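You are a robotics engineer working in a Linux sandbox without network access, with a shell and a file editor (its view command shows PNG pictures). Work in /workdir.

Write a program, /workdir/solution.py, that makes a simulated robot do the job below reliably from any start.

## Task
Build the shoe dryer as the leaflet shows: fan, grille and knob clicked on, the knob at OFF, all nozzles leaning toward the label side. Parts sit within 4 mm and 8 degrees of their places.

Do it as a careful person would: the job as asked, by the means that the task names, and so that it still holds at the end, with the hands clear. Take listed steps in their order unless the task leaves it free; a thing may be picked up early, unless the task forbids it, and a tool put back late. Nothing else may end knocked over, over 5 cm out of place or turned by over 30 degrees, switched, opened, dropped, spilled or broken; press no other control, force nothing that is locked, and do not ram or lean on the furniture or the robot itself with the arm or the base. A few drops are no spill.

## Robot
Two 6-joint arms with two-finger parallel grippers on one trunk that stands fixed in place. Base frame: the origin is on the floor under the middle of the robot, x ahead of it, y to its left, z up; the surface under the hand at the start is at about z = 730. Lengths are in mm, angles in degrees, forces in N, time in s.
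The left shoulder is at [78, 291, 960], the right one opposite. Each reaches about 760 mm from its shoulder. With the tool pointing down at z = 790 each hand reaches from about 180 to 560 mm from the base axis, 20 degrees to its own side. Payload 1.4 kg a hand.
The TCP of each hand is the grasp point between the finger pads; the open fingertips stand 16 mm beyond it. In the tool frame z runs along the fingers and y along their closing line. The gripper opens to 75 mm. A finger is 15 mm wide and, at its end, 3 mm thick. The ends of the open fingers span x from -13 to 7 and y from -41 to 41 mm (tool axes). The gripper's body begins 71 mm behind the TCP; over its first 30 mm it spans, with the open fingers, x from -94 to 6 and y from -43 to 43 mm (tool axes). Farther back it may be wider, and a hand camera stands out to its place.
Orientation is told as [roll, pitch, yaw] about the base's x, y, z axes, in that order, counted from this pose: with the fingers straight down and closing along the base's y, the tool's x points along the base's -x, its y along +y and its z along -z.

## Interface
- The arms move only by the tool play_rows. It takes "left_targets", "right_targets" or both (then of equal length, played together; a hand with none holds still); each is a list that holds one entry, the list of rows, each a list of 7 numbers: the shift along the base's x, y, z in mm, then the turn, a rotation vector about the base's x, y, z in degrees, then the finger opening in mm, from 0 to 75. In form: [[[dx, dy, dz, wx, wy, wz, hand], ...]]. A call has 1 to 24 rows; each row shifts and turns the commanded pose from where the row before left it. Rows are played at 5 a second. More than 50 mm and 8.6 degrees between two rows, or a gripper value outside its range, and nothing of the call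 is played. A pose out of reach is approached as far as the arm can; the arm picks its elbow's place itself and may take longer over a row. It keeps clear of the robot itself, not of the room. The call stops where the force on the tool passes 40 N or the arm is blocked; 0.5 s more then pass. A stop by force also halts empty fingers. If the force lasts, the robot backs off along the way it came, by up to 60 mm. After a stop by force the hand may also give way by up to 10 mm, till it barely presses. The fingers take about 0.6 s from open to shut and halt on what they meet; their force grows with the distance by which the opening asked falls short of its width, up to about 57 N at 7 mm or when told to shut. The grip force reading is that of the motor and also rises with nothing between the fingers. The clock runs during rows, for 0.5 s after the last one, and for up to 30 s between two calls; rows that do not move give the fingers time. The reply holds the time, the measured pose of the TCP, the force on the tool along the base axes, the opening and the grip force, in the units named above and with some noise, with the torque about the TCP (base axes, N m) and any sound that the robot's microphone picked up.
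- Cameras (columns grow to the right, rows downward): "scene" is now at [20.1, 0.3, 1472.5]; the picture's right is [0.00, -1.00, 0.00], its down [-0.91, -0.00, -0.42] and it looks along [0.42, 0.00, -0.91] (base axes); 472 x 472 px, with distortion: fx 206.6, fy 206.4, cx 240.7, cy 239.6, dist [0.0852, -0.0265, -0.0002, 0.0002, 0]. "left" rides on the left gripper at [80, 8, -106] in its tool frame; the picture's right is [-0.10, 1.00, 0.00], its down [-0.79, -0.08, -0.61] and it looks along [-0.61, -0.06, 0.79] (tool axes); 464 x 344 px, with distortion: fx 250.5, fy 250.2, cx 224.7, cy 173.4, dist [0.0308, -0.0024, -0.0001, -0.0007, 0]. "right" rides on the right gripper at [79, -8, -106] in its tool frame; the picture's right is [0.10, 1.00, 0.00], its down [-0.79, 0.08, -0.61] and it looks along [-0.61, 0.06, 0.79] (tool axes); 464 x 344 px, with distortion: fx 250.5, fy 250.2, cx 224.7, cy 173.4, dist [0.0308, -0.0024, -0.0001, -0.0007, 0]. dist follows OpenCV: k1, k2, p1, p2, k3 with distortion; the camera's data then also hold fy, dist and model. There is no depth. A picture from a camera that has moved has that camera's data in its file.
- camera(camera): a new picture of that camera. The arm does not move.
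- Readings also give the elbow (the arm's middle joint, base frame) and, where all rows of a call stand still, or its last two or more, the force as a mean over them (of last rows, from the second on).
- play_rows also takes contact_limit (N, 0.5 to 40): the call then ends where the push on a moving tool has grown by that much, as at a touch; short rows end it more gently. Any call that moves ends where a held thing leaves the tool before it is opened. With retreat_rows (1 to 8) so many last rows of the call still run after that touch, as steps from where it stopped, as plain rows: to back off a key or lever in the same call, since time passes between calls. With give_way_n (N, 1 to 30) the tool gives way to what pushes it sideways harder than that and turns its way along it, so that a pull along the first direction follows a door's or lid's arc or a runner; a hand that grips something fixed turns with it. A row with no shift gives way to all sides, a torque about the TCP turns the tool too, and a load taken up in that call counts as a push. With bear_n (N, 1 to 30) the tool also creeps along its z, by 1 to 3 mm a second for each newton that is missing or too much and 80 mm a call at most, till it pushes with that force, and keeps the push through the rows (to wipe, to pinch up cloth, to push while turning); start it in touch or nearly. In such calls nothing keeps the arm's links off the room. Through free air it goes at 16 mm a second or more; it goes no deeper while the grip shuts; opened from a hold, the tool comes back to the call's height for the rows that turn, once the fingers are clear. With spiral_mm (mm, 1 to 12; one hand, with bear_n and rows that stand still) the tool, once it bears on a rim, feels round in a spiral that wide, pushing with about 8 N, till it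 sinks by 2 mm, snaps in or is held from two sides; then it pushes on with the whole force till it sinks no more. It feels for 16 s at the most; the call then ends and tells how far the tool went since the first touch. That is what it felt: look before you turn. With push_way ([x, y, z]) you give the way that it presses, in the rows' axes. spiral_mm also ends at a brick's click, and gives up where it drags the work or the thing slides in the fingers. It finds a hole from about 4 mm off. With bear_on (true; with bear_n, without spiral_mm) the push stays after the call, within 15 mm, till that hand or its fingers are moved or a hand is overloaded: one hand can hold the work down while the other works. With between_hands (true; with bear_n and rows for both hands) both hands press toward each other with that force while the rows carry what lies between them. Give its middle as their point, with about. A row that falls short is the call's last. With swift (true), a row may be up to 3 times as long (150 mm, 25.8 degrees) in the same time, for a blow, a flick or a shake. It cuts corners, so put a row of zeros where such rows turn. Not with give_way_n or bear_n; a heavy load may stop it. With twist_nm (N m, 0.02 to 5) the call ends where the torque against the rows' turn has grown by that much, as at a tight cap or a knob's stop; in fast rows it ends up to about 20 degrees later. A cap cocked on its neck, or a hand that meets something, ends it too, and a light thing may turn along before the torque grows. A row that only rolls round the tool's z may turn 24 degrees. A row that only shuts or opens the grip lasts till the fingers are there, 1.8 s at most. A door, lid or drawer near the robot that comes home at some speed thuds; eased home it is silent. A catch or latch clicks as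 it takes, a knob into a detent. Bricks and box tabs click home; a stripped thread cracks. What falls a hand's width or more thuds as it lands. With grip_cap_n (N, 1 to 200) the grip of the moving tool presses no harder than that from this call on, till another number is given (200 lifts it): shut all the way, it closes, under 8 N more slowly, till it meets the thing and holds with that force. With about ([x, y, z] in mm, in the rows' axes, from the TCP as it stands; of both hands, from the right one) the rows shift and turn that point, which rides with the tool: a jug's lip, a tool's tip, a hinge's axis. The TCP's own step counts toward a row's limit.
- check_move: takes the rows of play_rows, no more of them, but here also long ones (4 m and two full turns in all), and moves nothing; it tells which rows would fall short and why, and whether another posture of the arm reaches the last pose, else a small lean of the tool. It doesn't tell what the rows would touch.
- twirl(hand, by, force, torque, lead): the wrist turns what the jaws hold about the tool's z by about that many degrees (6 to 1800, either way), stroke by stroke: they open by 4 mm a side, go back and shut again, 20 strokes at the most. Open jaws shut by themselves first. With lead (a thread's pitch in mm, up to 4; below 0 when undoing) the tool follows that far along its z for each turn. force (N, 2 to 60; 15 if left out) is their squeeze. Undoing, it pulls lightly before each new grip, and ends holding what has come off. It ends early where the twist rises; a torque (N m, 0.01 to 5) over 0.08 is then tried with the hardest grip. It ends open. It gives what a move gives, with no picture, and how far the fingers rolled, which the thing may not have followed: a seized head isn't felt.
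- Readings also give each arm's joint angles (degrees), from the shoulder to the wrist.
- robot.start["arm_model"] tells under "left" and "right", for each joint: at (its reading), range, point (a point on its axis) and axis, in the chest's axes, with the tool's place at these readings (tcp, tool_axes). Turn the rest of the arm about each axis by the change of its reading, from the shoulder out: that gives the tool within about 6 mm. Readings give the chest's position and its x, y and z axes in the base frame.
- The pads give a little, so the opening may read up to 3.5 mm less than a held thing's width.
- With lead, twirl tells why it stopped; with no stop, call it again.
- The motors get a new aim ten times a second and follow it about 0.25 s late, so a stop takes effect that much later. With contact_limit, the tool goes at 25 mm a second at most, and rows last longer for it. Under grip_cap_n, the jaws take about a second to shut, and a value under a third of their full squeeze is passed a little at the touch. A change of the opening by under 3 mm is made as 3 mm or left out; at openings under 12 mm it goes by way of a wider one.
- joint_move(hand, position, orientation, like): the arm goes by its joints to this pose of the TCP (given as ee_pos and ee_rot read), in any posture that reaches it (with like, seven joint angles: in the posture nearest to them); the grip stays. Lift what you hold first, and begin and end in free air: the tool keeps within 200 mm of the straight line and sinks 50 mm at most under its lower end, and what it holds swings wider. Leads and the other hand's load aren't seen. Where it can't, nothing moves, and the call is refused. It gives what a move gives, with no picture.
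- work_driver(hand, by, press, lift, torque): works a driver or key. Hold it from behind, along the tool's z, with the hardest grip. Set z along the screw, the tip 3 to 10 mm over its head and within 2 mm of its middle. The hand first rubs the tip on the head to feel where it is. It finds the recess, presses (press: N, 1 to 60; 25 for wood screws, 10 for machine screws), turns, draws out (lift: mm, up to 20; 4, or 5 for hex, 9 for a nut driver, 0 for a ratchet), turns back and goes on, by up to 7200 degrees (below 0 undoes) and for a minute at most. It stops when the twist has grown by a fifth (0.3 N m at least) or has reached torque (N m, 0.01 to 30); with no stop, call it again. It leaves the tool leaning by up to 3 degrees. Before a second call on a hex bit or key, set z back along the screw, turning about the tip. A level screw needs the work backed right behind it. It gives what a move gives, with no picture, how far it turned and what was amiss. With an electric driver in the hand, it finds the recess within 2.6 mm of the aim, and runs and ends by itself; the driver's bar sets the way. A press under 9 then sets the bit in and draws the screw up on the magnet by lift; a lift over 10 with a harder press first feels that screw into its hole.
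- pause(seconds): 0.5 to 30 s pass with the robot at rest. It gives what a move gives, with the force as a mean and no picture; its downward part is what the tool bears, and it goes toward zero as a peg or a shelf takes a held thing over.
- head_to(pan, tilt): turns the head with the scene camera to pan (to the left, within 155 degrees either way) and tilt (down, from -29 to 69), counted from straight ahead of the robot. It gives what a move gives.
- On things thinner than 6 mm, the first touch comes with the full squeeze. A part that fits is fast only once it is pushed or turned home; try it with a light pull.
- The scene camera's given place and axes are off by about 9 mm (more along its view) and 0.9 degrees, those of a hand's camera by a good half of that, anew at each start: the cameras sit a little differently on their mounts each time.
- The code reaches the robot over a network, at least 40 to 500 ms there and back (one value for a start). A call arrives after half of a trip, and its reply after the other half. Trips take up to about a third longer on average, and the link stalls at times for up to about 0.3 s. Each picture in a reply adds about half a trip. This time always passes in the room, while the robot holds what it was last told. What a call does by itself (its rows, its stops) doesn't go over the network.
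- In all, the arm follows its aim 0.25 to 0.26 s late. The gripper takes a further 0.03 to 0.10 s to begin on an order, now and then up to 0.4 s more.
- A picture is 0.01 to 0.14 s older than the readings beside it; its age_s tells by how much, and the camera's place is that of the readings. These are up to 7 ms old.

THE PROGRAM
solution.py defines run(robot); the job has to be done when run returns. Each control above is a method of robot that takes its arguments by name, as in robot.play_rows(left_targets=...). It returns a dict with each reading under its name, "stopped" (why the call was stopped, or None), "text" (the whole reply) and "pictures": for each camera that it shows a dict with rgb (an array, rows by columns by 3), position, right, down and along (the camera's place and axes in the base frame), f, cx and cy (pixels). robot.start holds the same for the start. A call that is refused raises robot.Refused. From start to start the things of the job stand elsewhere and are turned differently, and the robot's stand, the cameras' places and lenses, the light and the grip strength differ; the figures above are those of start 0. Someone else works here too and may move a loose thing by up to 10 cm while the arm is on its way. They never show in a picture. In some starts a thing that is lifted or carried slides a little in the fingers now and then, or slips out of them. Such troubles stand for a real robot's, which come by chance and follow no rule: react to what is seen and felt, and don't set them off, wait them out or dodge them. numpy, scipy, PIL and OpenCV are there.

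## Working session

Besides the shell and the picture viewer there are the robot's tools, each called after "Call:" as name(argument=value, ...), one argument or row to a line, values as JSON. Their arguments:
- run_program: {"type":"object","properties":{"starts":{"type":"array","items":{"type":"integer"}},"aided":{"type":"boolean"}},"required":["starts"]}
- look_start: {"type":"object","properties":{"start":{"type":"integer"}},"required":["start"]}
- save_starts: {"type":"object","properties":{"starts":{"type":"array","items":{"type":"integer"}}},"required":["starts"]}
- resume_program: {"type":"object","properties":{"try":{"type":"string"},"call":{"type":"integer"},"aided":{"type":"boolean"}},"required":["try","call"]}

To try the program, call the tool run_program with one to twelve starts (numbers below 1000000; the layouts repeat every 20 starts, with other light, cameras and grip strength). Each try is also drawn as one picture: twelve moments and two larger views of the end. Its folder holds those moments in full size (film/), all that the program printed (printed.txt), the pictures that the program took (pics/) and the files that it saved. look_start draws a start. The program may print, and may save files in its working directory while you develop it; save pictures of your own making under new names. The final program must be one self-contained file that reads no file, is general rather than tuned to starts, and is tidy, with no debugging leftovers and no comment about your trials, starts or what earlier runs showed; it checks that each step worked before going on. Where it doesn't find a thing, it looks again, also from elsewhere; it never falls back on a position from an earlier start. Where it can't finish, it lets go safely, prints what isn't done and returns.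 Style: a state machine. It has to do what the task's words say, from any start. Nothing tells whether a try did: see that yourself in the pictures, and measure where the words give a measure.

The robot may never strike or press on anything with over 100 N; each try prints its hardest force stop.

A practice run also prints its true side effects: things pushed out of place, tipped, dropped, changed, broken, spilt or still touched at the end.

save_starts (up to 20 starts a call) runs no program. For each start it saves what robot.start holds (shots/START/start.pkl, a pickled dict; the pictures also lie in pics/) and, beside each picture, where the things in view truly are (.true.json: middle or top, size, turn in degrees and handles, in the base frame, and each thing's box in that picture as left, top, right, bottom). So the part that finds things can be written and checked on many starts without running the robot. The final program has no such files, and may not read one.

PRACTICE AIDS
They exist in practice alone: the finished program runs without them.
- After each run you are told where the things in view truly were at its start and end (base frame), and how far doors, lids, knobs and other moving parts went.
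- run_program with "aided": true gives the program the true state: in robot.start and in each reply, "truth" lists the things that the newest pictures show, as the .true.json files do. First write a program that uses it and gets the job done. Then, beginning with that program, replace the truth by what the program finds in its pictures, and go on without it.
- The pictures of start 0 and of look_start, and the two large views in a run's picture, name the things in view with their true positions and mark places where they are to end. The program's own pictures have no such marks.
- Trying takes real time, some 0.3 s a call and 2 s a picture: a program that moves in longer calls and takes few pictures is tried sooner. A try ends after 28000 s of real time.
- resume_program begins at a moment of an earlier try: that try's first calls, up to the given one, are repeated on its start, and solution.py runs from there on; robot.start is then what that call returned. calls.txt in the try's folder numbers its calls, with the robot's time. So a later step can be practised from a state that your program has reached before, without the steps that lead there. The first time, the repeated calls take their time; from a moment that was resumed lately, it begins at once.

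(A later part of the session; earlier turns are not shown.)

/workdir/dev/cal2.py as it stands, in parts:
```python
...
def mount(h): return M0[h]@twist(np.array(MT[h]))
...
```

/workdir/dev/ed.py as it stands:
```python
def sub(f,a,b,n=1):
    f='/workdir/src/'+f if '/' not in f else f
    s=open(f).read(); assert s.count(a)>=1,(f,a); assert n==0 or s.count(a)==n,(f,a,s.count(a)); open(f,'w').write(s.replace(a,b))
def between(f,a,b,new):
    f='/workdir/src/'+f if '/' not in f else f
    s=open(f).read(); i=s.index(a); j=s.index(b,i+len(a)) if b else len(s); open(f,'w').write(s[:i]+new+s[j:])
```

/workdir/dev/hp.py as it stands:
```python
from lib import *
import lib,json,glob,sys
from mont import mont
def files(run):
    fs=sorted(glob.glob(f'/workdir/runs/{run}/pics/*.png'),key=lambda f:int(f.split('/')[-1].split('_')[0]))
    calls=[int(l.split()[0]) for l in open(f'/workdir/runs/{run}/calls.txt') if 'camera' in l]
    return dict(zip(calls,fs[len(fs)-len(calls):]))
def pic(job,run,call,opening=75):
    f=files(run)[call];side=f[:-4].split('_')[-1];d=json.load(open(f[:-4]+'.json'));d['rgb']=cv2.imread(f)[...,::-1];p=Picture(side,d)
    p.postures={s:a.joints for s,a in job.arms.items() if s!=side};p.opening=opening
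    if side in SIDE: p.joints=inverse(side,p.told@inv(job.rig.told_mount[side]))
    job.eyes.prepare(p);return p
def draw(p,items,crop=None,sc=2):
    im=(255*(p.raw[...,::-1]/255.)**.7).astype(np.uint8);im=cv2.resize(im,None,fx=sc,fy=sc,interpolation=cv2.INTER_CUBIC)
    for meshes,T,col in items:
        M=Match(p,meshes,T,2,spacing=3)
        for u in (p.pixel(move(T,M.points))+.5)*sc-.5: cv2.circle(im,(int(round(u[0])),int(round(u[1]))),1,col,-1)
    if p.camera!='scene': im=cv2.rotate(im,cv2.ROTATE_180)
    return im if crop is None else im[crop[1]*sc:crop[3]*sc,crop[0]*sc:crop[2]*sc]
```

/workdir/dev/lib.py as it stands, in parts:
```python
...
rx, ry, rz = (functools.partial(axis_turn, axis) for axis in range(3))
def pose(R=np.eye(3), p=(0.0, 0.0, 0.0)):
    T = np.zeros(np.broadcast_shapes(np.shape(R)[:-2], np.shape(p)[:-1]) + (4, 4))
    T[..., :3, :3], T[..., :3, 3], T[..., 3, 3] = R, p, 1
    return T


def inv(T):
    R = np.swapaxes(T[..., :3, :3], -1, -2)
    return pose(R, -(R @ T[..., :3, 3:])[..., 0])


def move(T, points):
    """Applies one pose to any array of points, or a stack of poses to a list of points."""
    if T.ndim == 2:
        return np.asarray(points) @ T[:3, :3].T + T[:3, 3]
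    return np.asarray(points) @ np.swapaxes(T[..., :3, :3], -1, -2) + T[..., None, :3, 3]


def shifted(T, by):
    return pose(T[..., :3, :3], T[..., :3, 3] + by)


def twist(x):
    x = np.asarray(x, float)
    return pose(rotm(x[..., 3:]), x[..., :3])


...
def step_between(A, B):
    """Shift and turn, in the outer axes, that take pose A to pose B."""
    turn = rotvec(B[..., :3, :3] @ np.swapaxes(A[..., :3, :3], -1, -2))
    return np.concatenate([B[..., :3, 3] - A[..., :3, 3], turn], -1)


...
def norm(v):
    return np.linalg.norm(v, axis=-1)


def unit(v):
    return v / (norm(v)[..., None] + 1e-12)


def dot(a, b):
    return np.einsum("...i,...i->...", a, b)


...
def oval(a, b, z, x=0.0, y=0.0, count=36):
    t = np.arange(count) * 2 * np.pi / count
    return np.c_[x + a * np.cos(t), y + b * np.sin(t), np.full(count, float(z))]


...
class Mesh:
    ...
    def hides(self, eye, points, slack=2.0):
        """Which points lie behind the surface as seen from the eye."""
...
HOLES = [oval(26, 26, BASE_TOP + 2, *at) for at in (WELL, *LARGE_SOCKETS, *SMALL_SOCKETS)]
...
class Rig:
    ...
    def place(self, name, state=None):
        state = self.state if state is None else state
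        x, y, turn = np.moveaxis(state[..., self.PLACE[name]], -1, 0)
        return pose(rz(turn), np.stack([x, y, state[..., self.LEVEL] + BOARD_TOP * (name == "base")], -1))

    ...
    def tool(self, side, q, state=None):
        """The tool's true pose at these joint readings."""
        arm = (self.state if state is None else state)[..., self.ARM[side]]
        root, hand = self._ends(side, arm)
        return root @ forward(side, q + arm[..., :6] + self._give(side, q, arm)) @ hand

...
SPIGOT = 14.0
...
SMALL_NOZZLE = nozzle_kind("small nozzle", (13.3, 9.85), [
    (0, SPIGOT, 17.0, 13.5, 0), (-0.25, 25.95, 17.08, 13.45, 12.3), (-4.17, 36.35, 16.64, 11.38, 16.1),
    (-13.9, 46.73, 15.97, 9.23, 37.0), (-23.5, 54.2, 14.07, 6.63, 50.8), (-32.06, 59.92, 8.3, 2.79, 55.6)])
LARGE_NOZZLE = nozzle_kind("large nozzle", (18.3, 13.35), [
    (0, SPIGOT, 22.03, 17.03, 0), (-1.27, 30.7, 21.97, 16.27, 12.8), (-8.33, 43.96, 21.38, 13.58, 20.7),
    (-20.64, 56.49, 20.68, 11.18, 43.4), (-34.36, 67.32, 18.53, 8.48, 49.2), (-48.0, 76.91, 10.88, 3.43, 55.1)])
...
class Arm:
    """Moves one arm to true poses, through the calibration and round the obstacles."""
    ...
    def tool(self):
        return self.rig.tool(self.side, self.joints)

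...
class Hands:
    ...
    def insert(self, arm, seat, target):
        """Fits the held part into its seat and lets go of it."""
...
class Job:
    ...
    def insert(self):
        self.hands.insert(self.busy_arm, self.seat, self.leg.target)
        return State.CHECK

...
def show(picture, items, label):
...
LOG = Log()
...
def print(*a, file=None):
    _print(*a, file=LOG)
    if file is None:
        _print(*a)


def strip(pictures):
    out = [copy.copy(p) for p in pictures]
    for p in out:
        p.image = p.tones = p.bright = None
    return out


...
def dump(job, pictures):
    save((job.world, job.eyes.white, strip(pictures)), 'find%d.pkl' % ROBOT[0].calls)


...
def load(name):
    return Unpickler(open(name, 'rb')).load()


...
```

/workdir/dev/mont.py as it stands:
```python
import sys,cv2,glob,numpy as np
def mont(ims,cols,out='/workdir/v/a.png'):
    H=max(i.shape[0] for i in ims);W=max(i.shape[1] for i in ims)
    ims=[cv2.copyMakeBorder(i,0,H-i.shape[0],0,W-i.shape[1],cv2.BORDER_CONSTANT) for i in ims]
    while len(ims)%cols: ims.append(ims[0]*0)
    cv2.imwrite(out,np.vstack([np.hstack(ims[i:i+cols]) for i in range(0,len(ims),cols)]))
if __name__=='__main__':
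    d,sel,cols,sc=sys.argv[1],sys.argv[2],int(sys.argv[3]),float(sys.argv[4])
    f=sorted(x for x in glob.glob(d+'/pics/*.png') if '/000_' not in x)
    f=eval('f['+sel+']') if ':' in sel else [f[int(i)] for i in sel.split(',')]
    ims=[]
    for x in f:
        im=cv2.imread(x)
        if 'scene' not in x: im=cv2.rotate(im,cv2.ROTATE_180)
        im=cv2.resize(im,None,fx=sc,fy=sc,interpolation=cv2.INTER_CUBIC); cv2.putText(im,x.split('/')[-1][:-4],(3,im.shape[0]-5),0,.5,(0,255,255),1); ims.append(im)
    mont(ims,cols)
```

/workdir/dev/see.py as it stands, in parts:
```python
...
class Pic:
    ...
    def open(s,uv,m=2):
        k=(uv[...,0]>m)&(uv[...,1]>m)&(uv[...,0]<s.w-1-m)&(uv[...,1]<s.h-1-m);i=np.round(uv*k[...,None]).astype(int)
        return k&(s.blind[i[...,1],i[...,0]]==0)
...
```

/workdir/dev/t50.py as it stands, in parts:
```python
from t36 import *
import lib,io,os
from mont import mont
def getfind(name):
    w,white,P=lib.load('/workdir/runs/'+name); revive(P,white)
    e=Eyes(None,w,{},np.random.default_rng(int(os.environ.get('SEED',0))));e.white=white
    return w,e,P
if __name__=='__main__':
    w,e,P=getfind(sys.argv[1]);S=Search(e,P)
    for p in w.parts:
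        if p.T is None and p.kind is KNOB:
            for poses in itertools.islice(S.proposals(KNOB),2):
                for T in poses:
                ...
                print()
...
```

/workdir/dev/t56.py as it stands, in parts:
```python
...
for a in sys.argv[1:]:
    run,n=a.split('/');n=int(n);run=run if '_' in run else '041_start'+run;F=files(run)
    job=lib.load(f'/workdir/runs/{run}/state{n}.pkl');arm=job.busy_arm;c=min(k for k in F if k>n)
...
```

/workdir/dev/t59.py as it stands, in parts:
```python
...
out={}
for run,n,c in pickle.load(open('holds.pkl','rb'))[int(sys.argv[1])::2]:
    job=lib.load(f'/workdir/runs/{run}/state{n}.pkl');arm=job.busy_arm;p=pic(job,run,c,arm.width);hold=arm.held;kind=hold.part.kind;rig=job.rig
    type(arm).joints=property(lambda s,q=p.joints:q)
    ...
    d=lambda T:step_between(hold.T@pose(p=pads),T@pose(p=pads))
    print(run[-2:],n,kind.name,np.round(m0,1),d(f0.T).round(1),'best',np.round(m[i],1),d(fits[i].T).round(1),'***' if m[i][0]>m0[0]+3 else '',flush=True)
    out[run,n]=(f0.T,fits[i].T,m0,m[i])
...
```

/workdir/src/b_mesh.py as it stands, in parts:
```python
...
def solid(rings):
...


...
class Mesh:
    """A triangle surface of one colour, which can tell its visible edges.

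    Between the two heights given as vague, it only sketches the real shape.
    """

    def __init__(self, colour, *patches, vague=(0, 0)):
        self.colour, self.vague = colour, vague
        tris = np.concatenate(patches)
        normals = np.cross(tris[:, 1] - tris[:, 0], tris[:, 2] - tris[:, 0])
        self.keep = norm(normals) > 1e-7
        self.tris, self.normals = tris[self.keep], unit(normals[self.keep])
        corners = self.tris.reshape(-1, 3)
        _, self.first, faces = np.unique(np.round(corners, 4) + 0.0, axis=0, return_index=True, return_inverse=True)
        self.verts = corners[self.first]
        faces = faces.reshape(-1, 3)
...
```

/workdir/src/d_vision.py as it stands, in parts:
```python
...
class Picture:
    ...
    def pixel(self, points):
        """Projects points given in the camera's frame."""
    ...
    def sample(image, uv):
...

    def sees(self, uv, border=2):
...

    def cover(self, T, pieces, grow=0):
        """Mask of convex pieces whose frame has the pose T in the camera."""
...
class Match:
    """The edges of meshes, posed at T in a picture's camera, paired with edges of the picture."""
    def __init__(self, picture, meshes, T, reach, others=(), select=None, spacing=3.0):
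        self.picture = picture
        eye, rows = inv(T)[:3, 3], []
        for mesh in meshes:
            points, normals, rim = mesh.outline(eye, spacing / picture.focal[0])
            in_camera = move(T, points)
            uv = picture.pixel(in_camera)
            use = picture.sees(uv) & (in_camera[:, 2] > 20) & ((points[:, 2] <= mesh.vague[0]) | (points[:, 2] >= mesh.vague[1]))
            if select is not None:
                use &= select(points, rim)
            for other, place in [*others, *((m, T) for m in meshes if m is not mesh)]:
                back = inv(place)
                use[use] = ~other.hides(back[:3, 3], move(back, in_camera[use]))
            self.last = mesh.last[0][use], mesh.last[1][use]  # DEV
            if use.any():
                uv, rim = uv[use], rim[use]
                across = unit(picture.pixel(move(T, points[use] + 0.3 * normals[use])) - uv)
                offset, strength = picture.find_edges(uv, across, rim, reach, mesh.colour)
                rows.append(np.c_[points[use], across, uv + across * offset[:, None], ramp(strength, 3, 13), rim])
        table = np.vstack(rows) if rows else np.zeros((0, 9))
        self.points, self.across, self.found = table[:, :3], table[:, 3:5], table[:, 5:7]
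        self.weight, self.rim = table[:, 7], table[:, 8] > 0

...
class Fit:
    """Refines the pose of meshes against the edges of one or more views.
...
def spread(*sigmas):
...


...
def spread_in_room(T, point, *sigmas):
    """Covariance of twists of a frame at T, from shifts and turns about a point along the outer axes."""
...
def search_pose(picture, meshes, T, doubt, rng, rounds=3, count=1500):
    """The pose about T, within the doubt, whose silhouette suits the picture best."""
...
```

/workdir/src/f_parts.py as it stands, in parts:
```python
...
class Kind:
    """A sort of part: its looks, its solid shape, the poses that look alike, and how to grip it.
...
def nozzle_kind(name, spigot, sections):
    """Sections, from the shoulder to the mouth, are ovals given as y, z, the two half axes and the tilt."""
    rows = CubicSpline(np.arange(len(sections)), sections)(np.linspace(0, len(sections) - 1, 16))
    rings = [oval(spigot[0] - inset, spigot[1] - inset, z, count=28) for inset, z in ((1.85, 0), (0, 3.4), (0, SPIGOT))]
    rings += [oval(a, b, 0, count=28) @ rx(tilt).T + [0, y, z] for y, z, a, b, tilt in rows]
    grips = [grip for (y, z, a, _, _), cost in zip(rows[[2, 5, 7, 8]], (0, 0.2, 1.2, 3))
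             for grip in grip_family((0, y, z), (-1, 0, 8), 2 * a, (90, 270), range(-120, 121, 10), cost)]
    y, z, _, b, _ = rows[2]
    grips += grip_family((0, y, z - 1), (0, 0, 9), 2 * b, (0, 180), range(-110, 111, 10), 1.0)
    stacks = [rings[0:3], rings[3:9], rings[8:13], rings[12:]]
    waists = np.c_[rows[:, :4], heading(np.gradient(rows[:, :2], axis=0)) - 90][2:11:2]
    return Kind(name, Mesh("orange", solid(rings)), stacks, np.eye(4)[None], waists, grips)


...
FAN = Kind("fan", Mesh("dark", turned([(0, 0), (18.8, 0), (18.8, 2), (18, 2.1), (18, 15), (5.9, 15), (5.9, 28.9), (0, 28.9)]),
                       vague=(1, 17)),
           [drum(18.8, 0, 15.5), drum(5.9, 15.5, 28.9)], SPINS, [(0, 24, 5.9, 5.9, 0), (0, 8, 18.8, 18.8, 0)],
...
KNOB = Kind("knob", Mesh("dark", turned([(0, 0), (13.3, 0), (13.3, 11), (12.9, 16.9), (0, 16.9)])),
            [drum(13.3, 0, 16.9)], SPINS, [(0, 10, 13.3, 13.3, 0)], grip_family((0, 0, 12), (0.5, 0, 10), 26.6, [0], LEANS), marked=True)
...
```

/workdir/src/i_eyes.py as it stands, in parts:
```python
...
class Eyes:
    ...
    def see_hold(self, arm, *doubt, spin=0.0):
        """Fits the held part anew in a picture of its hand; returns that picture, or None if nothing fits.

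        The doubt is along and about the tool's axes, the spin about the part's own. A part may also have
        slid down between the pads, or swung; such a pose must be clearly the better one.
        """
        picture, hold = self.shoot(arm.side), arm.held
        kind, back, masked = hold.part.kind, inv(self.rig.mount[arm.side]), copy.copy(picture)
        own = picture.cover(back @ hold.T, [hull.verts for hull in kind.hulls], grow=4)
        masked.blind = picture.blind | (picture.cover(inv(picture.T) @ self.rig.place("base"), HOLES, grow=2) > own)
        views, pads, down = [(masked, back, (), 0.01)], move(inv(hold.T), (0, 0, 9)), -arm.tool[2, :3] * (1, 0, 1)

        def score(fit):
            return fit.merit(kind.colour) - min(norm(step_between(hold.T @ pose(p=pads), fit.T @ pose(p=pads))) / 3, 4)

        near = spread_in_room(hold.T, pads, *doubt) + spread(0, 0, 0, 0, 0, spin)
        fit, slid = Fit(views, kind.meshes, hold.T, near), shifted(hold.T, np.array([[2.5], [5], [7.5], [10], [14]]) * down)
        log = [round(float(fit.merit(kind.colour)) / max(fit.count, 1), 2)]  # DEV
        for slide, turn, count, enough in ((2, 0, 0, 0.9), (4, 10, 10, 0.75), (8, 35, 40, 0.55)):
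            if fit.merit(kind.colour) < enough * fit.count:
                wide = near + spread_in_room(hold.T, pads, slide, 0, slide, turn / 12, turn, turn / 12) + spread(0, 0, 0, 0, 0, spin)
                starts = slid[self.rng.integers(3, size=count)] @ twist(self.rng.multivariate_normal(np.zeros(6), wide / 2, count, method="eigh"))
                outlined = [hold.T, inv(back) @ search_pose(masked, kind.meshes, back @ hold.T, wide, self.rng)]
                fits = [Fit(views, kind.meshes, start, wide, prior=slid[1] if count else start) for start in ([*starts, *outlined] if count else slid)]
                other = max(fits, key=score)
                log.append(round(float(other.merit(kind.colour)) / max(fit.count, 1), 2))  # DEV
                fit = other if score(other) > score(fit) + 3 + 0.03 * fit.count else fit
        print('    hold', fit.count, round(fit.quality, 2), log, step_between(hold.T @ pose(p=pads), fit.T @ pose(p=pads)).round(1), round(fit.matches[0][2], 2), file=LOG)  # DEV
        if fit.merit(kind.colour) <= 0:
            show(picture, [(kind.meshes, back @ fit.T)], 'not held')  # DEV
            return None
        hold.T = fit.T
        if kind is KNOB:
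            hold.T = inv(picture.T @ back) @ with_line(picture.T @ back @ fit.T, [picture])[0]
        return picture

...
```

```bash
cd /workdir/dev; sed -i "s/,flush=True//" t59.py; time (OMP_NUM_THREADS=1 python3 t59.py 0 > /tmp/o0.txt &  OMP_NUM_THREADS=1 python3 t59.py 1 > /tmp/o1.txt; wait); cat /tmp/o0.txt /tmp/o1.txt | sort -n -k1,1 -k2,2 | tr -s ' ' | awk '/\*\*\*/{print;next}{n++; if(n%3==0) print}'
```

```text
20 304 grille [53.3 95.3] [ 0.2 0. 0.1 -0. -0.8 -0. ] best [53.8 96.4] [-0.1 0. 0.4 0.2 -1.1 -0. ] 
20 482 long tube [60. 73.8] [-0.1 0.1 0.1 -0. 0.3 0. ] best [60.7 73.5] [-0.7 0.1 1. -0. 0.8 0.1] 
20 685 small nozzle [19.6 65. ] [ 0.1 -0. 0.1 0. 0.2 0.3] best [19.3 68.8] [ 0.8 0.1 1.8 0.1 -3.3 0.2] 
20 796 small nozzle [30.7 66.5] [-0.2 0. -0. -0.1 -0.3 0.2] best [40.2 68.1] [-1.3 0. 1.8 -0.1 -0.1 0.1] ***
20 881 large nozzle [24. 56.3] [-0.2 0.2 0.1 -0.4 -0. 0.1] best [28.6 59.2] [-0.5 0.2 0.8 -0.8 -0.2 0. ] ***
20 986 large nozzle [67. 92.7] [ 0.1 -0. -0.2 -0.1 -0.2 0.3] best [70.7 95.4] [ 0.5 -0.1 -0.8 -0.1 -0.3 0.3] ***
21 149 fan [12.4 28.1] [-0. -0.1 0. 0.2 -0.1 -0. ] best [13.5 29.7] [-0.5 -0.1 0.8 0.4 0.4 -0.1] 
21 212 filter [46.4 67.5] [ 0.2 -0. -0.2 -0.2 -1.2 -0.1] best [57.9 72.1] [ 1. 0.1 -0.6 -0.3 -5.9 -0.4] ***
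21 440 long tube [ 94.8 116.6] [ 0.2 -0. -0.2 -0.1 -0.2 0.2] best [ 95.3 116.1] [ 0.3 -0. -0.2 -0.1 -0.2 0.2] 
21 629 short tube [ 4. 79.2] [-0.2 -0.1 0. 0.9 0. -0.3] best [62. 82.3] [ 2.5 -0. 5.8 1.1 -0.7 -0. ] ***
21 930 short tube [14.8 79.5] [ 0.1 0. -0. -0.1 -0.2 -0.1] best [16.2 86.2] [ 3.9 -0. 1. -0.1 -5.1 -0.1] 
21 1124 short tube [13.6 78.3] [-0.1 0. -0.1 -0.1 0.1 -0.1] best [24.4 88.6] [ 4.4 0. 0.9 -0.1 -5.2 0.2] ***
21 1486 short tube [50.1 50.1] [0. 0. 0.1 0. 0.2 0.1] best [51. 52.5] [-0.3 0.1 0.9 -0.1 0.6 0.1] 
21 1631 small nozzle [31.7 73. ] [-0.1 -0. 0.2 0. -0.1 -0.1] best [36. 72.6] [-1.1 -0.1 1.8 -0.1 0. -0.5] ***
21 1906 small nozzle [13.2 78.7] [-0.1 0. -0. 0.1 -0.1 -0. ] best [37.6 76.2] [ 0.5 -0.1 -1.8 0.1 -0.7 0.1] ***
21 1984 large nozzle [18.6 33.9] [ 0. -0. -0. -0. -0.2 0.1] best [22.6 28.9] [-0. -0. 3.7 0.3 -6.3 -0.1] ***
21 2058 large nozzle [ 73.5 107.6] [ 0.8 0. 0.2 0.6 0.8 -0.1] best [ 95.8 109. ] [ 2.2 -0.1 1.2 0.8 2.3 -0.2] ***
21 2114 large nozzle [50. 90.8] [-0.1 -0. -0.1 -0.6 0.3 0. ] best [59.5 92.3] [ 1. 0. -2.3 -0.2 -0.8 -0.3] ***
23 148 fan [18.8 29.6] [-0. -0. 0.1 0.1 -0. -0. ] best [21. 30.8] [-0.5 -0. 0.8 0.1 0.6 0. ] 
23 235 filter [64.9 72.5] [ 0. -0. -0. -0. 0.1 -0. ] best [68.5 75.2] [ 0.1 0. -0.2 -0.1 0.1 0.1] ***
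23 484 long tube [59.6 80.9] [-0. 0.1 -0.1 0.1 -0.2 0.1] best [61.6 81.8] [-0. 0.1 -0.1 0.1 -0.3 0.1] 
23 674 short tube [42.4 57.9] [-0.1 0. -0.2 0. 0.1 -0.1] best [43.2 57.9] [ 0.1 0. -0.3 -0. 0.1 -0.1] 
23 790 small nozzle [43.2 70.5] [-0.1 0.1 0.1 -0.1 0. -0.1] best [47.2 72.6] [-0.6 0.1 1. -0.1 0.1 0. ] ***
23 911 large nozzle [16.9 87.9] [-0.1 -0.1 0.2 0.4 -0.2 -0.4] best [19.9 86. ] [-0.2 0.1 2.4 0.2 -2.6 -0.4] 
25 206 fan [13.2 22.7] [-0.1 -0. -0.1 0. 0. 0. ] best [16.5 26.6] [-0.2 -0. 0. -0. 0.4 0. ] ***
25 341 grille [0. 0.] [0. 0. 0. 0. 0. 0.] best [0. 0.] [0.8 0. 2.4 0. 0. 0. ] 
25 555 long tube [61.9 68. ] [ 0. -0. -0.1 -0.1 -0.2 -0. ] best [60. 67.5] [ 0.3 -0. -0.5 -0.1 -0.7 -0.1] 
25 858 small nozzle [-44.1 67. ] [-0. 0.1 -0. -0.3 -0.2 0. ] best [-32. 60.9] [-1.4 0. 1.7 -0.1 0.8 0. ] ***
25 862 small nozzle [ 3.5 53.2] [-0.1 -0.1 0.1 0.4 -0.5 -0.3] best [ 7.8 55.6] [ 0.1 0. 1.4 0.1 -1.7 -0.2] ***
25 910 small nozzle [15.2 24. ] [ 0.1 -0. -0. 0. -0.1 -0. ] best [18.7 21.3] [ 0.8 -0. 2.6 0.2 -4.8 -0.1] ***
25 964 small nozzle [47.1 68.6] [-0.1 -0.1 0. 0.1 -0. -0.4] best [47.8 69.7] [-0.5 0. 0.8 0.1 0.4 -0.5] 
25 1019 small nozzle [22.5 51.1] [ 0.1 0. 0. -0. 0.2 0. ] best [42. 53.8] [-0.6 0.1 -1.7 -0.2 -2.4 0.1] ***
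25 1069 small nozzle [19.5 72.8] [ 0. 0.1 -0. 0.1 0.4 0.1] best [24.7 71. ] [-0.2 0.1 0.2 0.2 0.5 0.4] ***
25 1116 small nozzle [18.3 74.2] [ 0.1 0.1 -0.1 0.1 -0.2 0.1] best [29. 65.3] [-3.7 0. 5.8 -0.4 6.3 0.1] ***
27 319 grille [29.8 36.6] [-0.1 -0.1 -0. -0.1 -0.7 -0. ] best [30.5 35.3] [-0.6 -0.1 1. -0. -0.6 -0. ] 
27 530 long tube [54. 74.2] [-0.1 -0. 0.1 0.1 0.4 -0.2] best [56.6 75.2] [-0.3 -0.1 0.3 -0. 0.6 -0.3] 
27 775 small nozzle [14.9 66. ] [-0.1 0. -0.1 -0. -0.2 -0.2] best [35.3 65.7] [-2.4 0.1 4.4 -0.2 0.9 -0.4] ***
27 843 small nozzle [40.2 52.4] [-0. -0. 0.2 -0.2 -0.5 -0. ] best [40.8 53. ] [-0.3 -0. 0.5 -0.3 -0.5 -0.1] 
27 1018 large nozzle [29.5 92.3] [ 0.2 0.1 -0.3 -0. 0.1 0.4] best [35. 94.2] [ 0.5 0.1 -1. -0.6 0.3 1.1] ***
27 1075 large nozzle [72.2 98.2] [-0.1 0.1 0.3 -0.1 0.4 0.3] best [ 78.6 104.4] [-0.5 0.1 0.9 -0.1 0.9 0.3] ***
real	0m29.364s
user	0m56.719s
sys	0m0.151s
```

```bash
cd /workdir/dev; cat > t60.py <<'E'
from hp import *
import pickle
B={**pickle.load(open('holdbest0.pkl','rb')),**pickle.load(open('holdbest1.pkl','rb'))};H={(r,n):c for r,n,c in pickle.load(open('holds.pkl','rb'))}
ims=[]
for a in sys.argv[1:]:
    run,n=a.split('/');n=int(n);run='041_start'+run
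    job=lib.load(f'/workdir/runs/{run}/state{n}.pkl');arm=job.busy_arm;p=pic(job,run,H[run,n],arm.width)
    T0,T1,m0,m1=B[run,n];back=inv(job.rig.mount[arm.side]);k=arm.held.part.kind
    u=p.pixel(move(back@T0,k.centre));cx,cy=int(p.width-u[0]),int(p.height-u[1]);x0,y0=np.clip(cx-60,0,p.width-120),np.clip(cy-65,0,p.height-130)
    im=draw(p,[(k.meshes,back@T0,(255,0,0)),(k.meshes,back@T1,(0,255,0))],(x0,y0,x0+120,y0+130),4).copy();cv2.putText(im,a,(4,20),0,.7,(0,255,255),2);ims.append(im)
mont(ims,4)
E
python3 t60.py 20/796 21/1906 21/1124 21/2114 25/341 25/858 25/862 25/1019 25/1116 27/775 23/911 20/685
```

```text
(no output)
```

View /workdir/v/a.png

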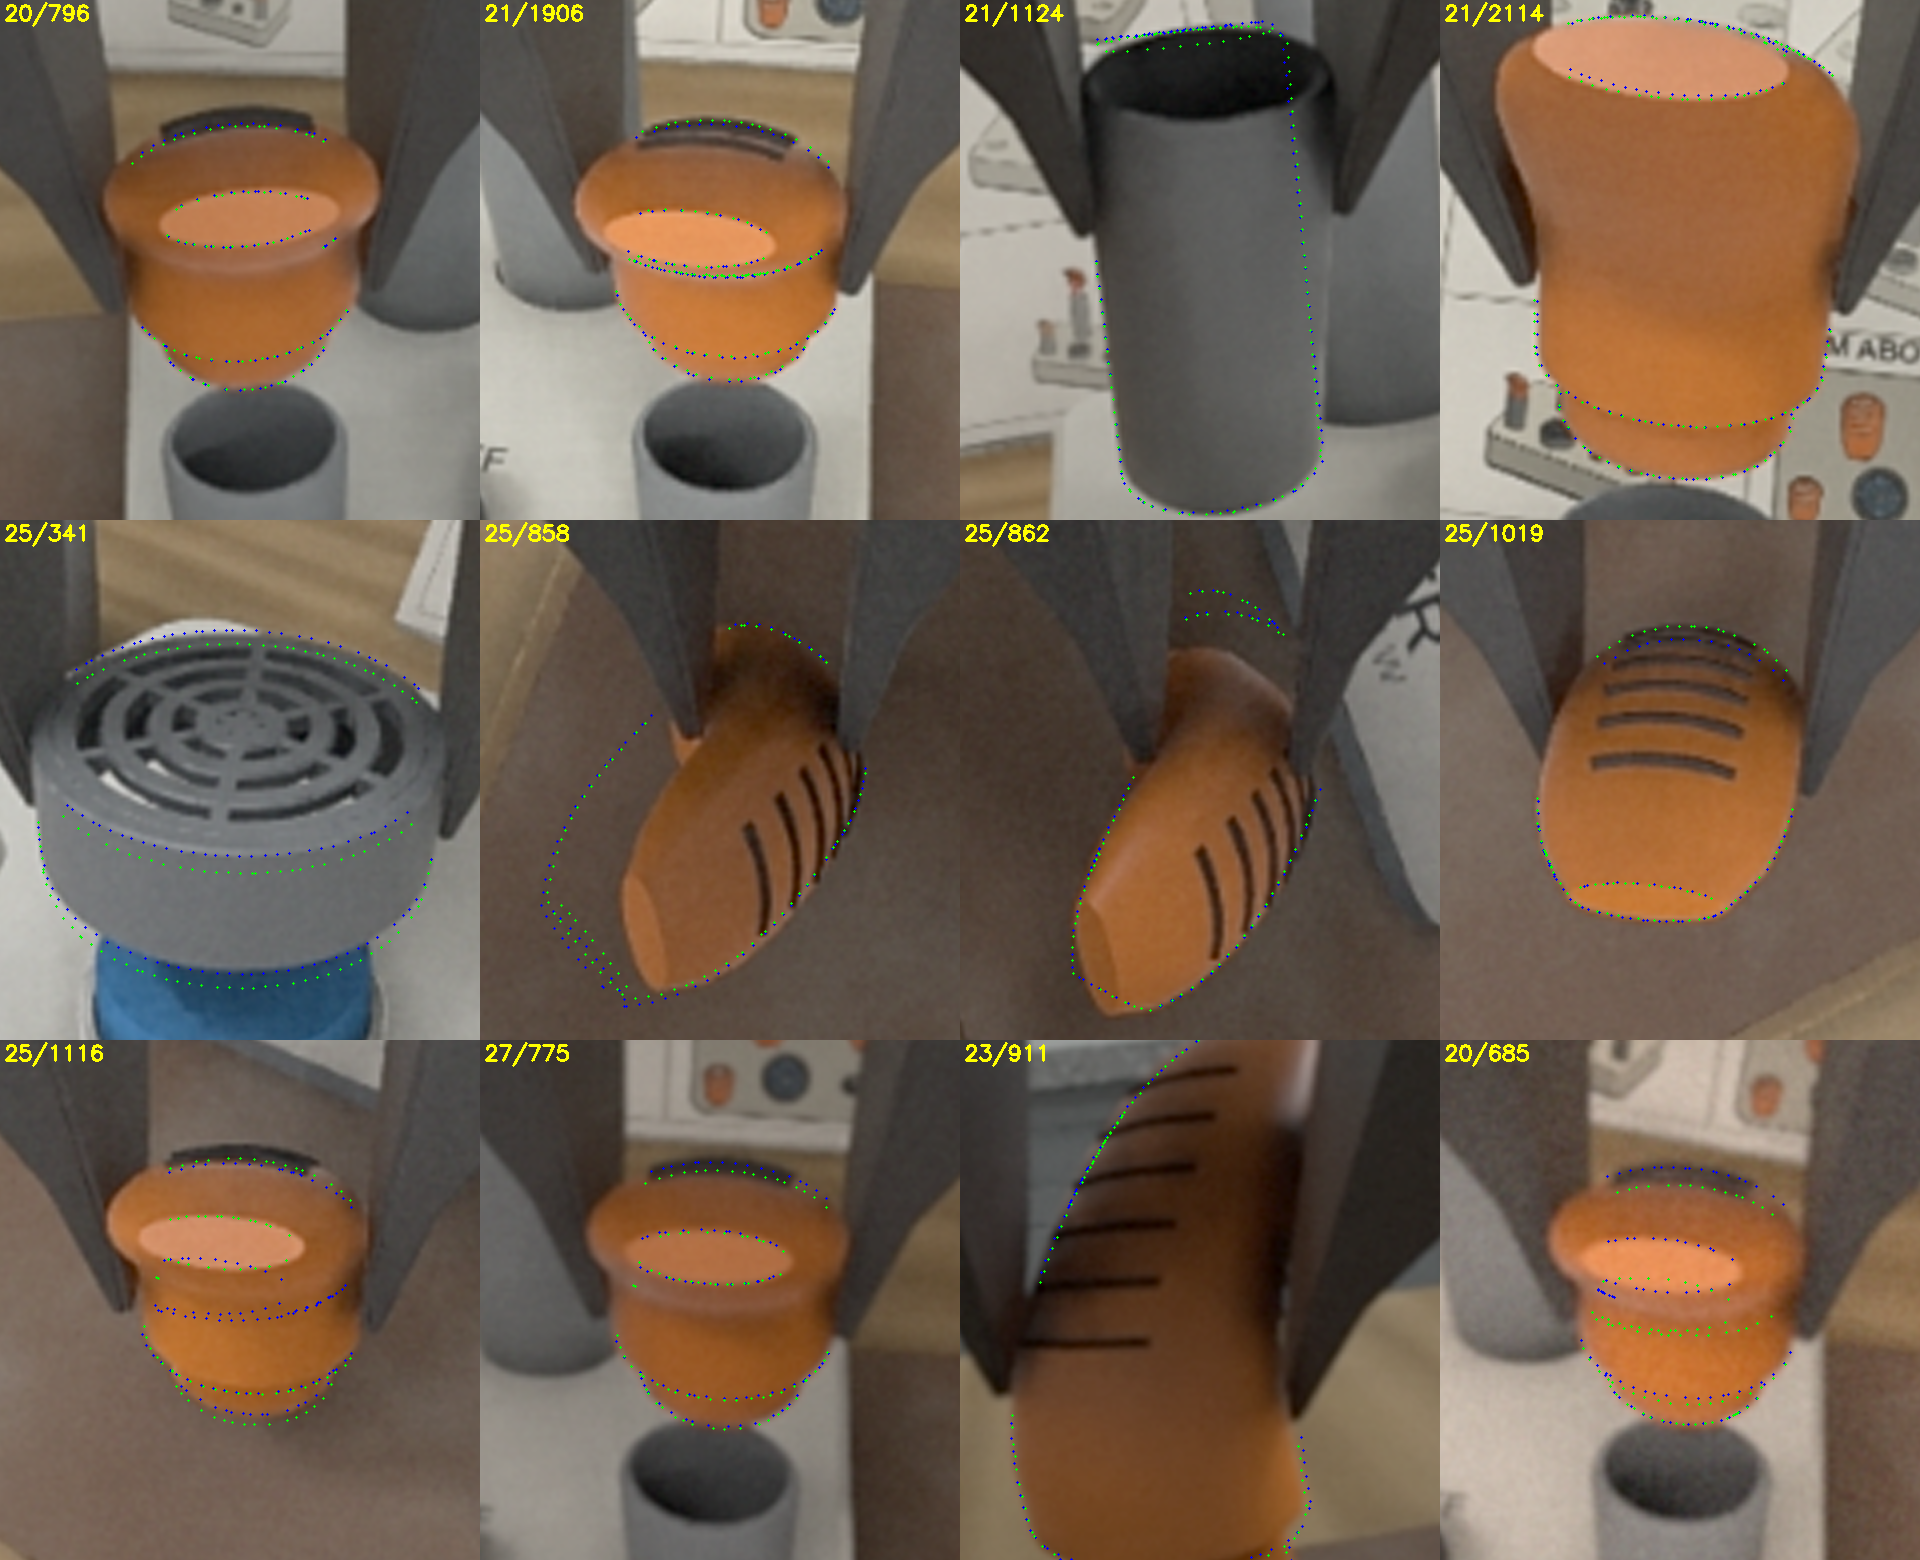

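```bash
cd /workdir/dev; cat > t61.py <<'E'
from hp import *
import pickle,glob
from t50 import getfind
SEC={SMALL_NOZZLE:[(0, SPIGOT, 17.0, 13.5, 0), (-0.25, 25.95, 17.08, 13.45, 12.3), (-4.17, 36.35, 16.64, 11.38, 16.1),(-13.9, 46.73, 15.97, 9.23, 37.0), (-23.5, 54.2, 14.07, 6.63, 50.8), (-32.06, 59.92, 8.3, 2.79, 55.6)],
LARGE_NOZZLE:[(0, SPIGOT, 22.03, 17.03, 0), (-1.27, 30.7, 21.97, 16.27, 12.8), (-8.33, 43.96, 21.38, 13.58, 20.7),(-20.64, 56.49, 20.68, 11.18, 43.4), (-34.36, 67.32, 18.53, 8.48, 49.2), (-48.0, 76.91, 10.88, 3.43, 55.1)]}
G={k:np.array([oval(a,b,0,count=120)@rx(t).T+[0,y,z] for y,z,a,b,t in CubicSpline(np.arange(6),s)(np.linspace(0,5,151))]) for k,s in SEC.items()}
N={k:unit(np.cross(np.gradient(g,axis=1),np.gradient(g,axis=0))) for k,g in G.items()}
A={k:np.zeros((2,151,120)) for k in G}
B={**pickle.load(open('holdbest0.pkl','rb')),**pickle.load(open('holdbest1.pkl','rb'))}
for run,n,c in pickle.load(open('holds.pkl','rb')):
    T0,T1,m0,m1=B[run,n]
    job=lib.load(f'/workdir/runs/{run}/state{n}.pkl');arm=job.busy_arm;k=arm.held.part.kind
    if k not in G or m0[0]<.4*m0[1]: continue
    p=pic(job,run,c,arm.width);T=inv(job.rig.mount[arm.side])@T0;eye=inv(T)[:3,3];g=G[k]
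    uv=p.pixel(move(T,g.reshape(-1,3))).reshape(151,120,2);w=np.maximum(dot(N[k],unit(eye-g))-.4,0)*p.sees(uv)*~k.meshes[0].hides(eye,g.reshape(-1,3)).reshape(151,120)
    col=p.sample(p.image,uv);A[k]+=[w*np.clip(col[...,0]/(col[...,1]+4)-1,0,1),w]
ims=[cv2.resize((255*np.where(a[1]>0,a[0]/(a[1]+1e-9),.5)).astype(np.uint8),None,fx=5,fy=5,interpolation=0) for a in A.values()]
cv2.imwrite('/workdir/v/a.png',np.hstack(ims))
E
python3 t61.py; python3 - <<'E'
from hp import *
import pickle
H={(r,n):c for r,n,c in pickle.load(open('holds.pkl','rb'))};run,n='041_start25',341
job=lib.load(f'/workdir/runs/{run}/state{n}.pkl');arm=job.busy_arm;p=pic(job,run,H[run,n],arm.width);hold=arm.held;back=inv(job.rig.mount[arm.side]);kind=hold.part.kind
own=p.cover(back@hold.T,[h.verts for h in kind.hulls],grow=4);print(own.sum(),p.blind.sum(),p.cover(inv(p.T)@job.rig.place('base'),HOLES,grow=2).sum(),p.postures)
print(len(Match(p,kind.meshes,back@hold.T,3).points))
E
grep -n -A6 "^341 INSERT" ../runs/041_start25/log.txt
```

```text
9125 43903 12514 {'left': array([42.32, -4.19, 96.19, 70.1 , -0.37, -0.21])}
105
204:341 INSERT 537.7
205-    hold 74 0.9 [0.9] [-0.1  0.1  0.2 -0.1  0.1 -0. ] -0.51
206-    base [(True, 'base', 215, 0.85, 0.57, 2.64)]
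207-    seen 219 0.86 [-0.1 -0.1  0.1  0.  -0.   0. ]
208-    shot 016 hover
209-      creep 16.6 [0.1 0.5 0. ] [-3.9  5.1 -0. ] 0.0 [-2.5 -2.1 -0.5]
210-      creep 9.2 [1.3 1.3 0. ] [-0.2  0.1 -0.1] 0.0 [-4.8 -3.7  0.6]
```

View /workdir/v/a.png

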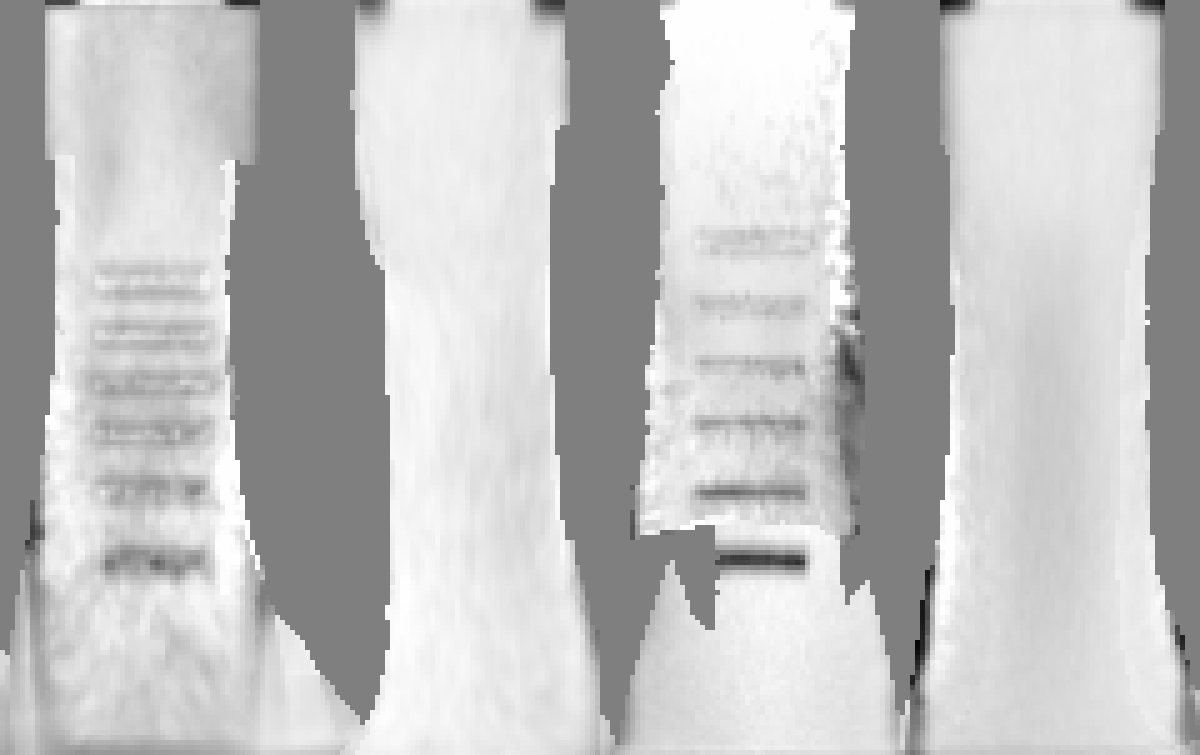

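```bash
cd /workdir/dev; cat > /tmp/e1.py <<'E'
import sys; sys.path.insert(0,'/workdir/dev')
from ed import *
sub('b_mesh.py','''    Between the two heights given as vague, it only sketches the real shape.
    """

    def __init__(self, colour, *patches, vague=(0, 0)):
        self.colour, self.vague = colour, vague''','''    A test may be given for the points at which it is true to the real shape; elsewhere it only sketches it.
    """

    def __init__(self, colour, *patches, true_at=None):
        self.colour, self.true_at = colour, true_at''')
sub('d_vision.py','''            use = picture.sees(uv) & (in_camera[:, 2] > 20) & ((points[:, 2] <= mesh.vague[0]) | (points[:, 2] >= mesh.vague[1]))
''','''            use = picture.sees(uv) & (in_camera[:, 2] > 20)
            if mesh.true_at is not None:
                use &= mesh.true_at(points)
''')
sub('f_parts.py',"vague=(1, 17)),","true_at=lambda points: abs(points[:, 2] - 9) >= 8),")
sub('f_parts.py','''    return Kind(name, Mesh("orange", solid(rings)), stacks, np.eye(4)[None], waists, grips)''',
'''    ribs = np.vstack([ring[5:10] for ring in rings[8:15]])
    mesh = Mesh("orange", solid(rings), true_at=lambda points: (norm(points[:, None] - ribs) > 4.2).all(1))
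    return Kind(name, mesh, stacks, np.eye(4)[None], waists, grips)''')
between('i_eyes.py','''        views, pads, down = [(masked''','''        hold.T = fit.T
        if kind is KNOB:''','''        views, pads, down = [(masked, back, (), 0.01)], move(inv(hold.T), (0, 0, 9)), -arm.tool[2, :3] * (1, 0, 1)
        near = spread_in_room(hold.T, pads, *doubt) + spread(0, 0, 0, 0, 0, spin)
        fit, slid = Fit(views, kind.meshes, hold.T, near), shifted(hold.T, np.array([[2], [4], [6], [8], [10], [13]]) * down)
        merit, count = fit.merit(kind.meshes[0])
        log = [(round(float(merit)), round(float(count)))]  # DEV
        for enough, margin, slide, turn, tries in ((0.85, 0.06, 0.3, 1, 0), (0.55, 0.15, 2.5, 9, 24), (0.4, 0.2, 7, 32, 80)):
            if merit < enough * count:
                wide = near + spread_in_room(hold.T, pads, slide, 0, slide, turn / 8, turn, turn / 8) + spread(0, 0, 0, 0, 0, turn / 2)
                starts = slid[self.rng.integers(3, size=tries)] @ twist(self.rng.multivariate_normal(np.zeros(6), wide / 2, tries, method="eigh"))
                outlined = [inv(back) @ search_pose(masked, kind.meshes, back @ hold.T, wide, self.rng) for _ in range(tries // 24)]
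                fits = [Fit(views, kind.meshes, start, wide, prior=slid[1] if tries else start) for start in (*slid, *starts, *outlined)]
                merits = np.array([other.merit(kind.meshes[0]) for other in fits])
                best = merits[:, 0].argmax()
                log.append((round(float(merits[best, 0])), round(float(merits[best, 1]))))  # DEV
                if merits[best, 0] > merit + 3 + margin * count:
                    fit, (merit, count) = fits[best], merits[best]
        print('    hold', log, step_between(hold.T @ pose(p=pads), fit.T @ pose(p=pads)).round(1), round(fit.matches[0][2], 2), file=LOG)  # DEV
        if merit < 0:
            show(picture, [(kind.meshes, back @ fit.T)], 'not held')  # DEV
            return None
''')
E
python3 /tmp/e1.py; cd ..; grep -n vague src/*.py; python3 build.py; cd dev
cat > t59.py <<'E'
from hp import *
import pickle,time
class L:
    def write(s,t):
        if t.strip(): s.t=getattr(s,'t','')+t+' '
lib.LOG=L();J=Arm.joints
out={}
for run,n,c in pickle.load(open('holds.pkl','rb'))[int(sys.argv[1])::2]:
    Arm.joints=J
    job=lib.load(f'/workdir/runs/{run}/state{n}.pkl');arm=job.busy_arm;p=pic(job,run,c,arm.width);hold=arm.held;kind=hold.part.kind
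    Arm.joints=property(lambda s,q=p.joints:q);job.eyes.shoot=lambda s:p
    H=hold.T;pads=move(inv(H),(0,0,9));d=lambda A,T:step_between(A@pose(p=pads),T@pose(p=pads))
    lib.LOG.t='';t=time.time();r=job.eyes.see_hold(arm,.7,.3,.7,1,2,1);T=hold.T;txt=lib.LOG.t;t=time.time()-t
    down=-arm.tool[2,:3]*(1,0,1);errs=[]
    for s,rot in ((3,0),(5.5,2),(9,-3)):
        hold.T=shifted(pose(ry(rot),(0,0,9))@pose(p=(0,0,-9))@T,-s*down);job.eyes.see_hold(arm,.7,.3,.7,1,2,1);errs.append(round(float(norm(hold.T[:3,3]-T[:3,3])),1))
    if norm(d(H,T))>1.5 or max(errs)>1.5 or r is None or txt.count('(')>2: print(run[-2:],n,kind.name,txt,'None' if r is None else '','synthetic',errs,round(t,1))
    out[run,n]=(H,T,0,0)
pickle.dump(out,open(f'holdbest{sys.argv[1]}.pkl','wb'))
E
cat > b59.sh <<'E'
(OMP_NUM_THREADS=1 python3 t59.py 0 > /tmp/o0.txt &  OMP_NUM_THREADS=1 python3 t59.py 1 > /tmp/o1.txt; wait); cat /tmp/o0.txt /tmp/o1.txt | sort -n -k1,1 -k2,2 | tr -s ' '
E
time sh b59.sh
```

```text
20 169 fan hold [(16, 29), (2, 30), (18, 31)] [-0.1 0. 0. -0.1 -0.5 0. ] -0.02 synthetic [0.7, 1.7, 2.2] 0.4
20 232 filter hold [(60, 74), (61, 73)] [-0.3 0. -0.1 0.3 1.4 -0. ] 0.07 synthetic [2.2, 1.3, 1.0] 0.1
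20 304 grille hold [(53, 95), (54, 96)] [ 0.2 0. 0.1 -0. -0.8 -0. ] -0.13 synthetic [1.9, 1.0, 0.9] 0.1
20 424 long tube hold [(40, 67), (29, 55)] [-0.1 -0.1 0.2 -0.2 0.2 0. ] -0.25 synthetic [1.3, 0.8, 2.3] 0.1
20 796 small nozzle hold [(32, 55), (29, 57)] [-0.2 0.1 -0.3 -0.1 -0.6 0.1] 0.0 synthetic [2.4, 1.4, 0.7] 0.1
20 881 large nozzle hold [(24, 56), (24, 58), (29, 58)] [-0.2 0.2 0.1 -0.4 -0. 0.1] -0.19 synthetic [0.7, 0.1, 0.5] 0.5
21 149 fan hold [(12, 28), (-1, 18), (12, 29)] [-0. -0.1 0. 0.2 -0.1 -0. ] -0.08 synthetic [0.6, 0.3, 1.4] 0.5
21 212 filter hold [(46, 68), (45, 69)] [ 0.2 -0. -0.2 -0.2 -1.2 -0.1] -0.17 synthetic [2.6, 2.6, 1.2] 0.1
21 299 grille hold [(82, 100), (79, 99)] [ 0.1 -0.1 0.1 -0.4 -0.6 -0. ] -0.15 synthetic [1.7, 0.2, 0.2] 0.1
21 559 long tube hold [(45, 61), (47, 72)] [ 0.2 0. 0. -0. -0.1 -0.1] 0.06 synthetic [3.3, 0.6, 2.5] 0.1
21 629 short tube hold [(4, 79), (61, 81)] [ 2.4 -0.1 5.9 1. -0.7 -0.1] -0.4 synthetic [0.3, 0.6, 0.6] 0.1
21 780 short tube hold [(18, 80), (15, 82), (17, 87), (28, 88)] [ 0.2 -0. -0.1 0. 0. -0. ] 0.11 synthetic [3.0, 0.1, 4.4] 1.8
21 930 short tube hold [(15, 80), (15, 87), (18, 87), (22, 82)] [ 0.1 0. -0. -0.1 -0.2 -0.1] 0.04 synthetic [3.3, 0.2, 4.4] 1.8
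21 1124 short tube hold [(14, 78), (20, 81), (24, 88), (28, 91)] [-0.1 0. -0.1 -0.1 0.1 -0.1] 0.01 synthetic [3.1, 1.9, 4.2] 1.8
21 1320 short tube hold [(9, 71), (9, 74), (10, 77), (12, 74)] [-0.1 0. 0.2 -0.2 -0.2 0.1] -0.14 synthetic [2.6, 2.0, 3.6] 1.8
21 1631 small nozzle hold [(24, 60), (25, 57), (28, 58), (31, 58)] [-0.1 0. 0.1 0. -0.1 -0. ] -0.15 synthetic [0.6, 0.5, 0.4] 1.9
21 1847 small nozzle hold [(29, 56), (32, 58), (36, 57)] [-0.1 0. 0.1 0.3 0. -0.2] -0.06 synthetic [0.6, 2.0, 0.3] 0.5
21 1906 small nozzle hold [(32, 65), (12, 63), (30, 63)] [-0.1 -0. 0. 0.1 -0.1 -0.1] -0.01 synthetic [0.7, 1.0, 1.2] 0.6
21 1984 large nozzle hold [(19, 34), (25, 30)] [-0.5 -0. 3.8 0.4 -3.8 -0.1] -0.14 synthetic [1.2, 0.6, 1.5] 0.1
21 2058 large nozzle hold [(74, 105), (88, 107)] [ 0.9 -0.1 1.2 0.7 1.2 -0.2] 0.43 synthetic [1.0, 1.2, 1.2] 0.1
23 235 filter hold [(65, 73)] [ 0. -0. -0. -0. 0.1 -0. ] 0.06 synthetic [1.8, 0.1, 0.2] 0.0
23 550 long tube hold [(46, 70), (34, 72)] [ 0.1 0. 0.2 0.1 0. -0.2] -0.17 synthetic [1.4, 0.2, 2.6] 0.1
23 610 short tube hold [(37, 68), (34, 67), (36, 68)] [-0.1 0. 0.1 0.1 -0.1 -0.1] -0.23 synthetic [0.1, 0.1, 1.1] 0.5
23 911 large nozzle hold [(17, 88), (18, 87), (20, 85), (23, 88)] [-0.1 -0.1 0.2 0.4 -0.2 -0.4] -0.23 synthetic [1.2, 1.4, 1.9] 1.8
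25 206 fan hold [(13, 23), (3, 17)] [-0.1 -0. -0.1 0. 0. 0. ] 0.07 synthetic [0.9, 1.8, 1.5] 0.1
25 285 filter hold [(55, 64)] [ 0.1 0. -0. 0.1 0.3 -0. ] 0.09 synthetic [1.8, 0.2, 0.8] 0.0
25 341 grille hold [(80, 92)] [-0.1 0. 0.2 -0.1 0.1 -0. ] -0.51 synthetic [1.7, 0.3, 0.9] 0.0
25 424 knob hold [(26, 36), (30, 39)] [-0.2 0. -0. -0. 1.1 -0. ] -0.2 line 0.91 8.2 -4.8 synthetic [0.8, 1.2, 1.2] 0.1
25 497 long tube hold [(39, 79), (35, 96), (32, 115)] [-0. 0. 0. 0.1 0. -0.1] -0.02 synthetic [3.1, 2.0, 1.5] 0.5
25 555 long tube hold [(62, 68)] [ 0. -0. -0.1 -0.1 -0.2 -0. ] 0.09 synthetic [0.9, 0.2, 2.2] 0.0
25 858 small nozzle hold [(-44, 67), (-38, 64), (-28, 63), (8, 54)] [ -6.3 -0.1 11.3 3.5 -30.5 -4. ] -0.05 synthetic [19.1, 1.0, 1.9] 1.5
25 862 small nozzle hold [(3, 53), (6, 54), (5, 55), (29, 51)] [ -8.2 -3.7 7.6 -10.9 17.7 -2.8] -0.15 synthetic [1.4, 1.6, 0.9] 1.6
25 1019 small nozzle hold [(31, 44), (34, 46)] [-0. 0. -0.1 0. -0. 0. ] -0.05 synthetic [3.3, 5.2, 4.7] 0.1
25 1069 small nozzle hold [(8, 59), (9, 57), (33, 51)] [-2.6 -0.1 2.2 -0.5 4.1 -1.5] -0.04 synthetic [2.2, 1.1, 0.5] 0.5
25 1116 small nozzle hold [(8, 61), (11, 59), (11, 60), (34, 53)] [-3. -0.1 2.6 -0.6 4.6 -0.6] 0.03 synthetic [2.2, 1.8, 0.5] 1.8
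27 158 fan hold [(11, 31), (-4, 20), (11, 29), (15, 34)] [ 0.1 -0.1 -0. 0.2 0.6 -0.1] -0.0 synthetic [0.4, 0.4, 0.6] 1.3
27 256 filter hold [(49, 72), (49, 69)] [ 0.1 0.1 0.1 -0.2 0.4 0.1] -0.01 synthetic [2.3, 0.2, 0.3] 0.1
27 381 knob hold [(20, 34), (20, 35)] [-0.2 0. 0.1 -0.1 -0.1 0. ] -0.36 line 1.21 7.4 -6.8 synthetic [2.6, 1.9, 1.3] 0.2
27 468 long tube hold [(23, 70), (8, 101), (17, 85), (26, 70)] [ 0. -0. -0.1 0.7 0.3 -0.3] 0.22 synthetic [3.6, 6.3, 2.7] 1.7
27 530 long tube hold [(54, 74), (41, 77)] [-0.1 -0. 0.1 0.1 0.4 -0.2] -0.14 synthetic [1.2, 2.1, 1.6] 0.1
27 775 small nozzle hold [(36, 53), (34, 54)] [-0.1 0. -0.1 -0.1 -0.2 -0.2] -0.14 synthetic [2.1, 0.3, 0.6] 0.1
27 1018 large nozzle hold [(29, 92), (19, 91), (43, 92), (53, 89)] [ 1.3 0.1 -2.1 -3.3 0.9 3.6] -0.0 synthetic [0.7, 0.2, 0.5] 1.8
real	0m54.185s
user	1m39.293s
sys	0m0.295s
```

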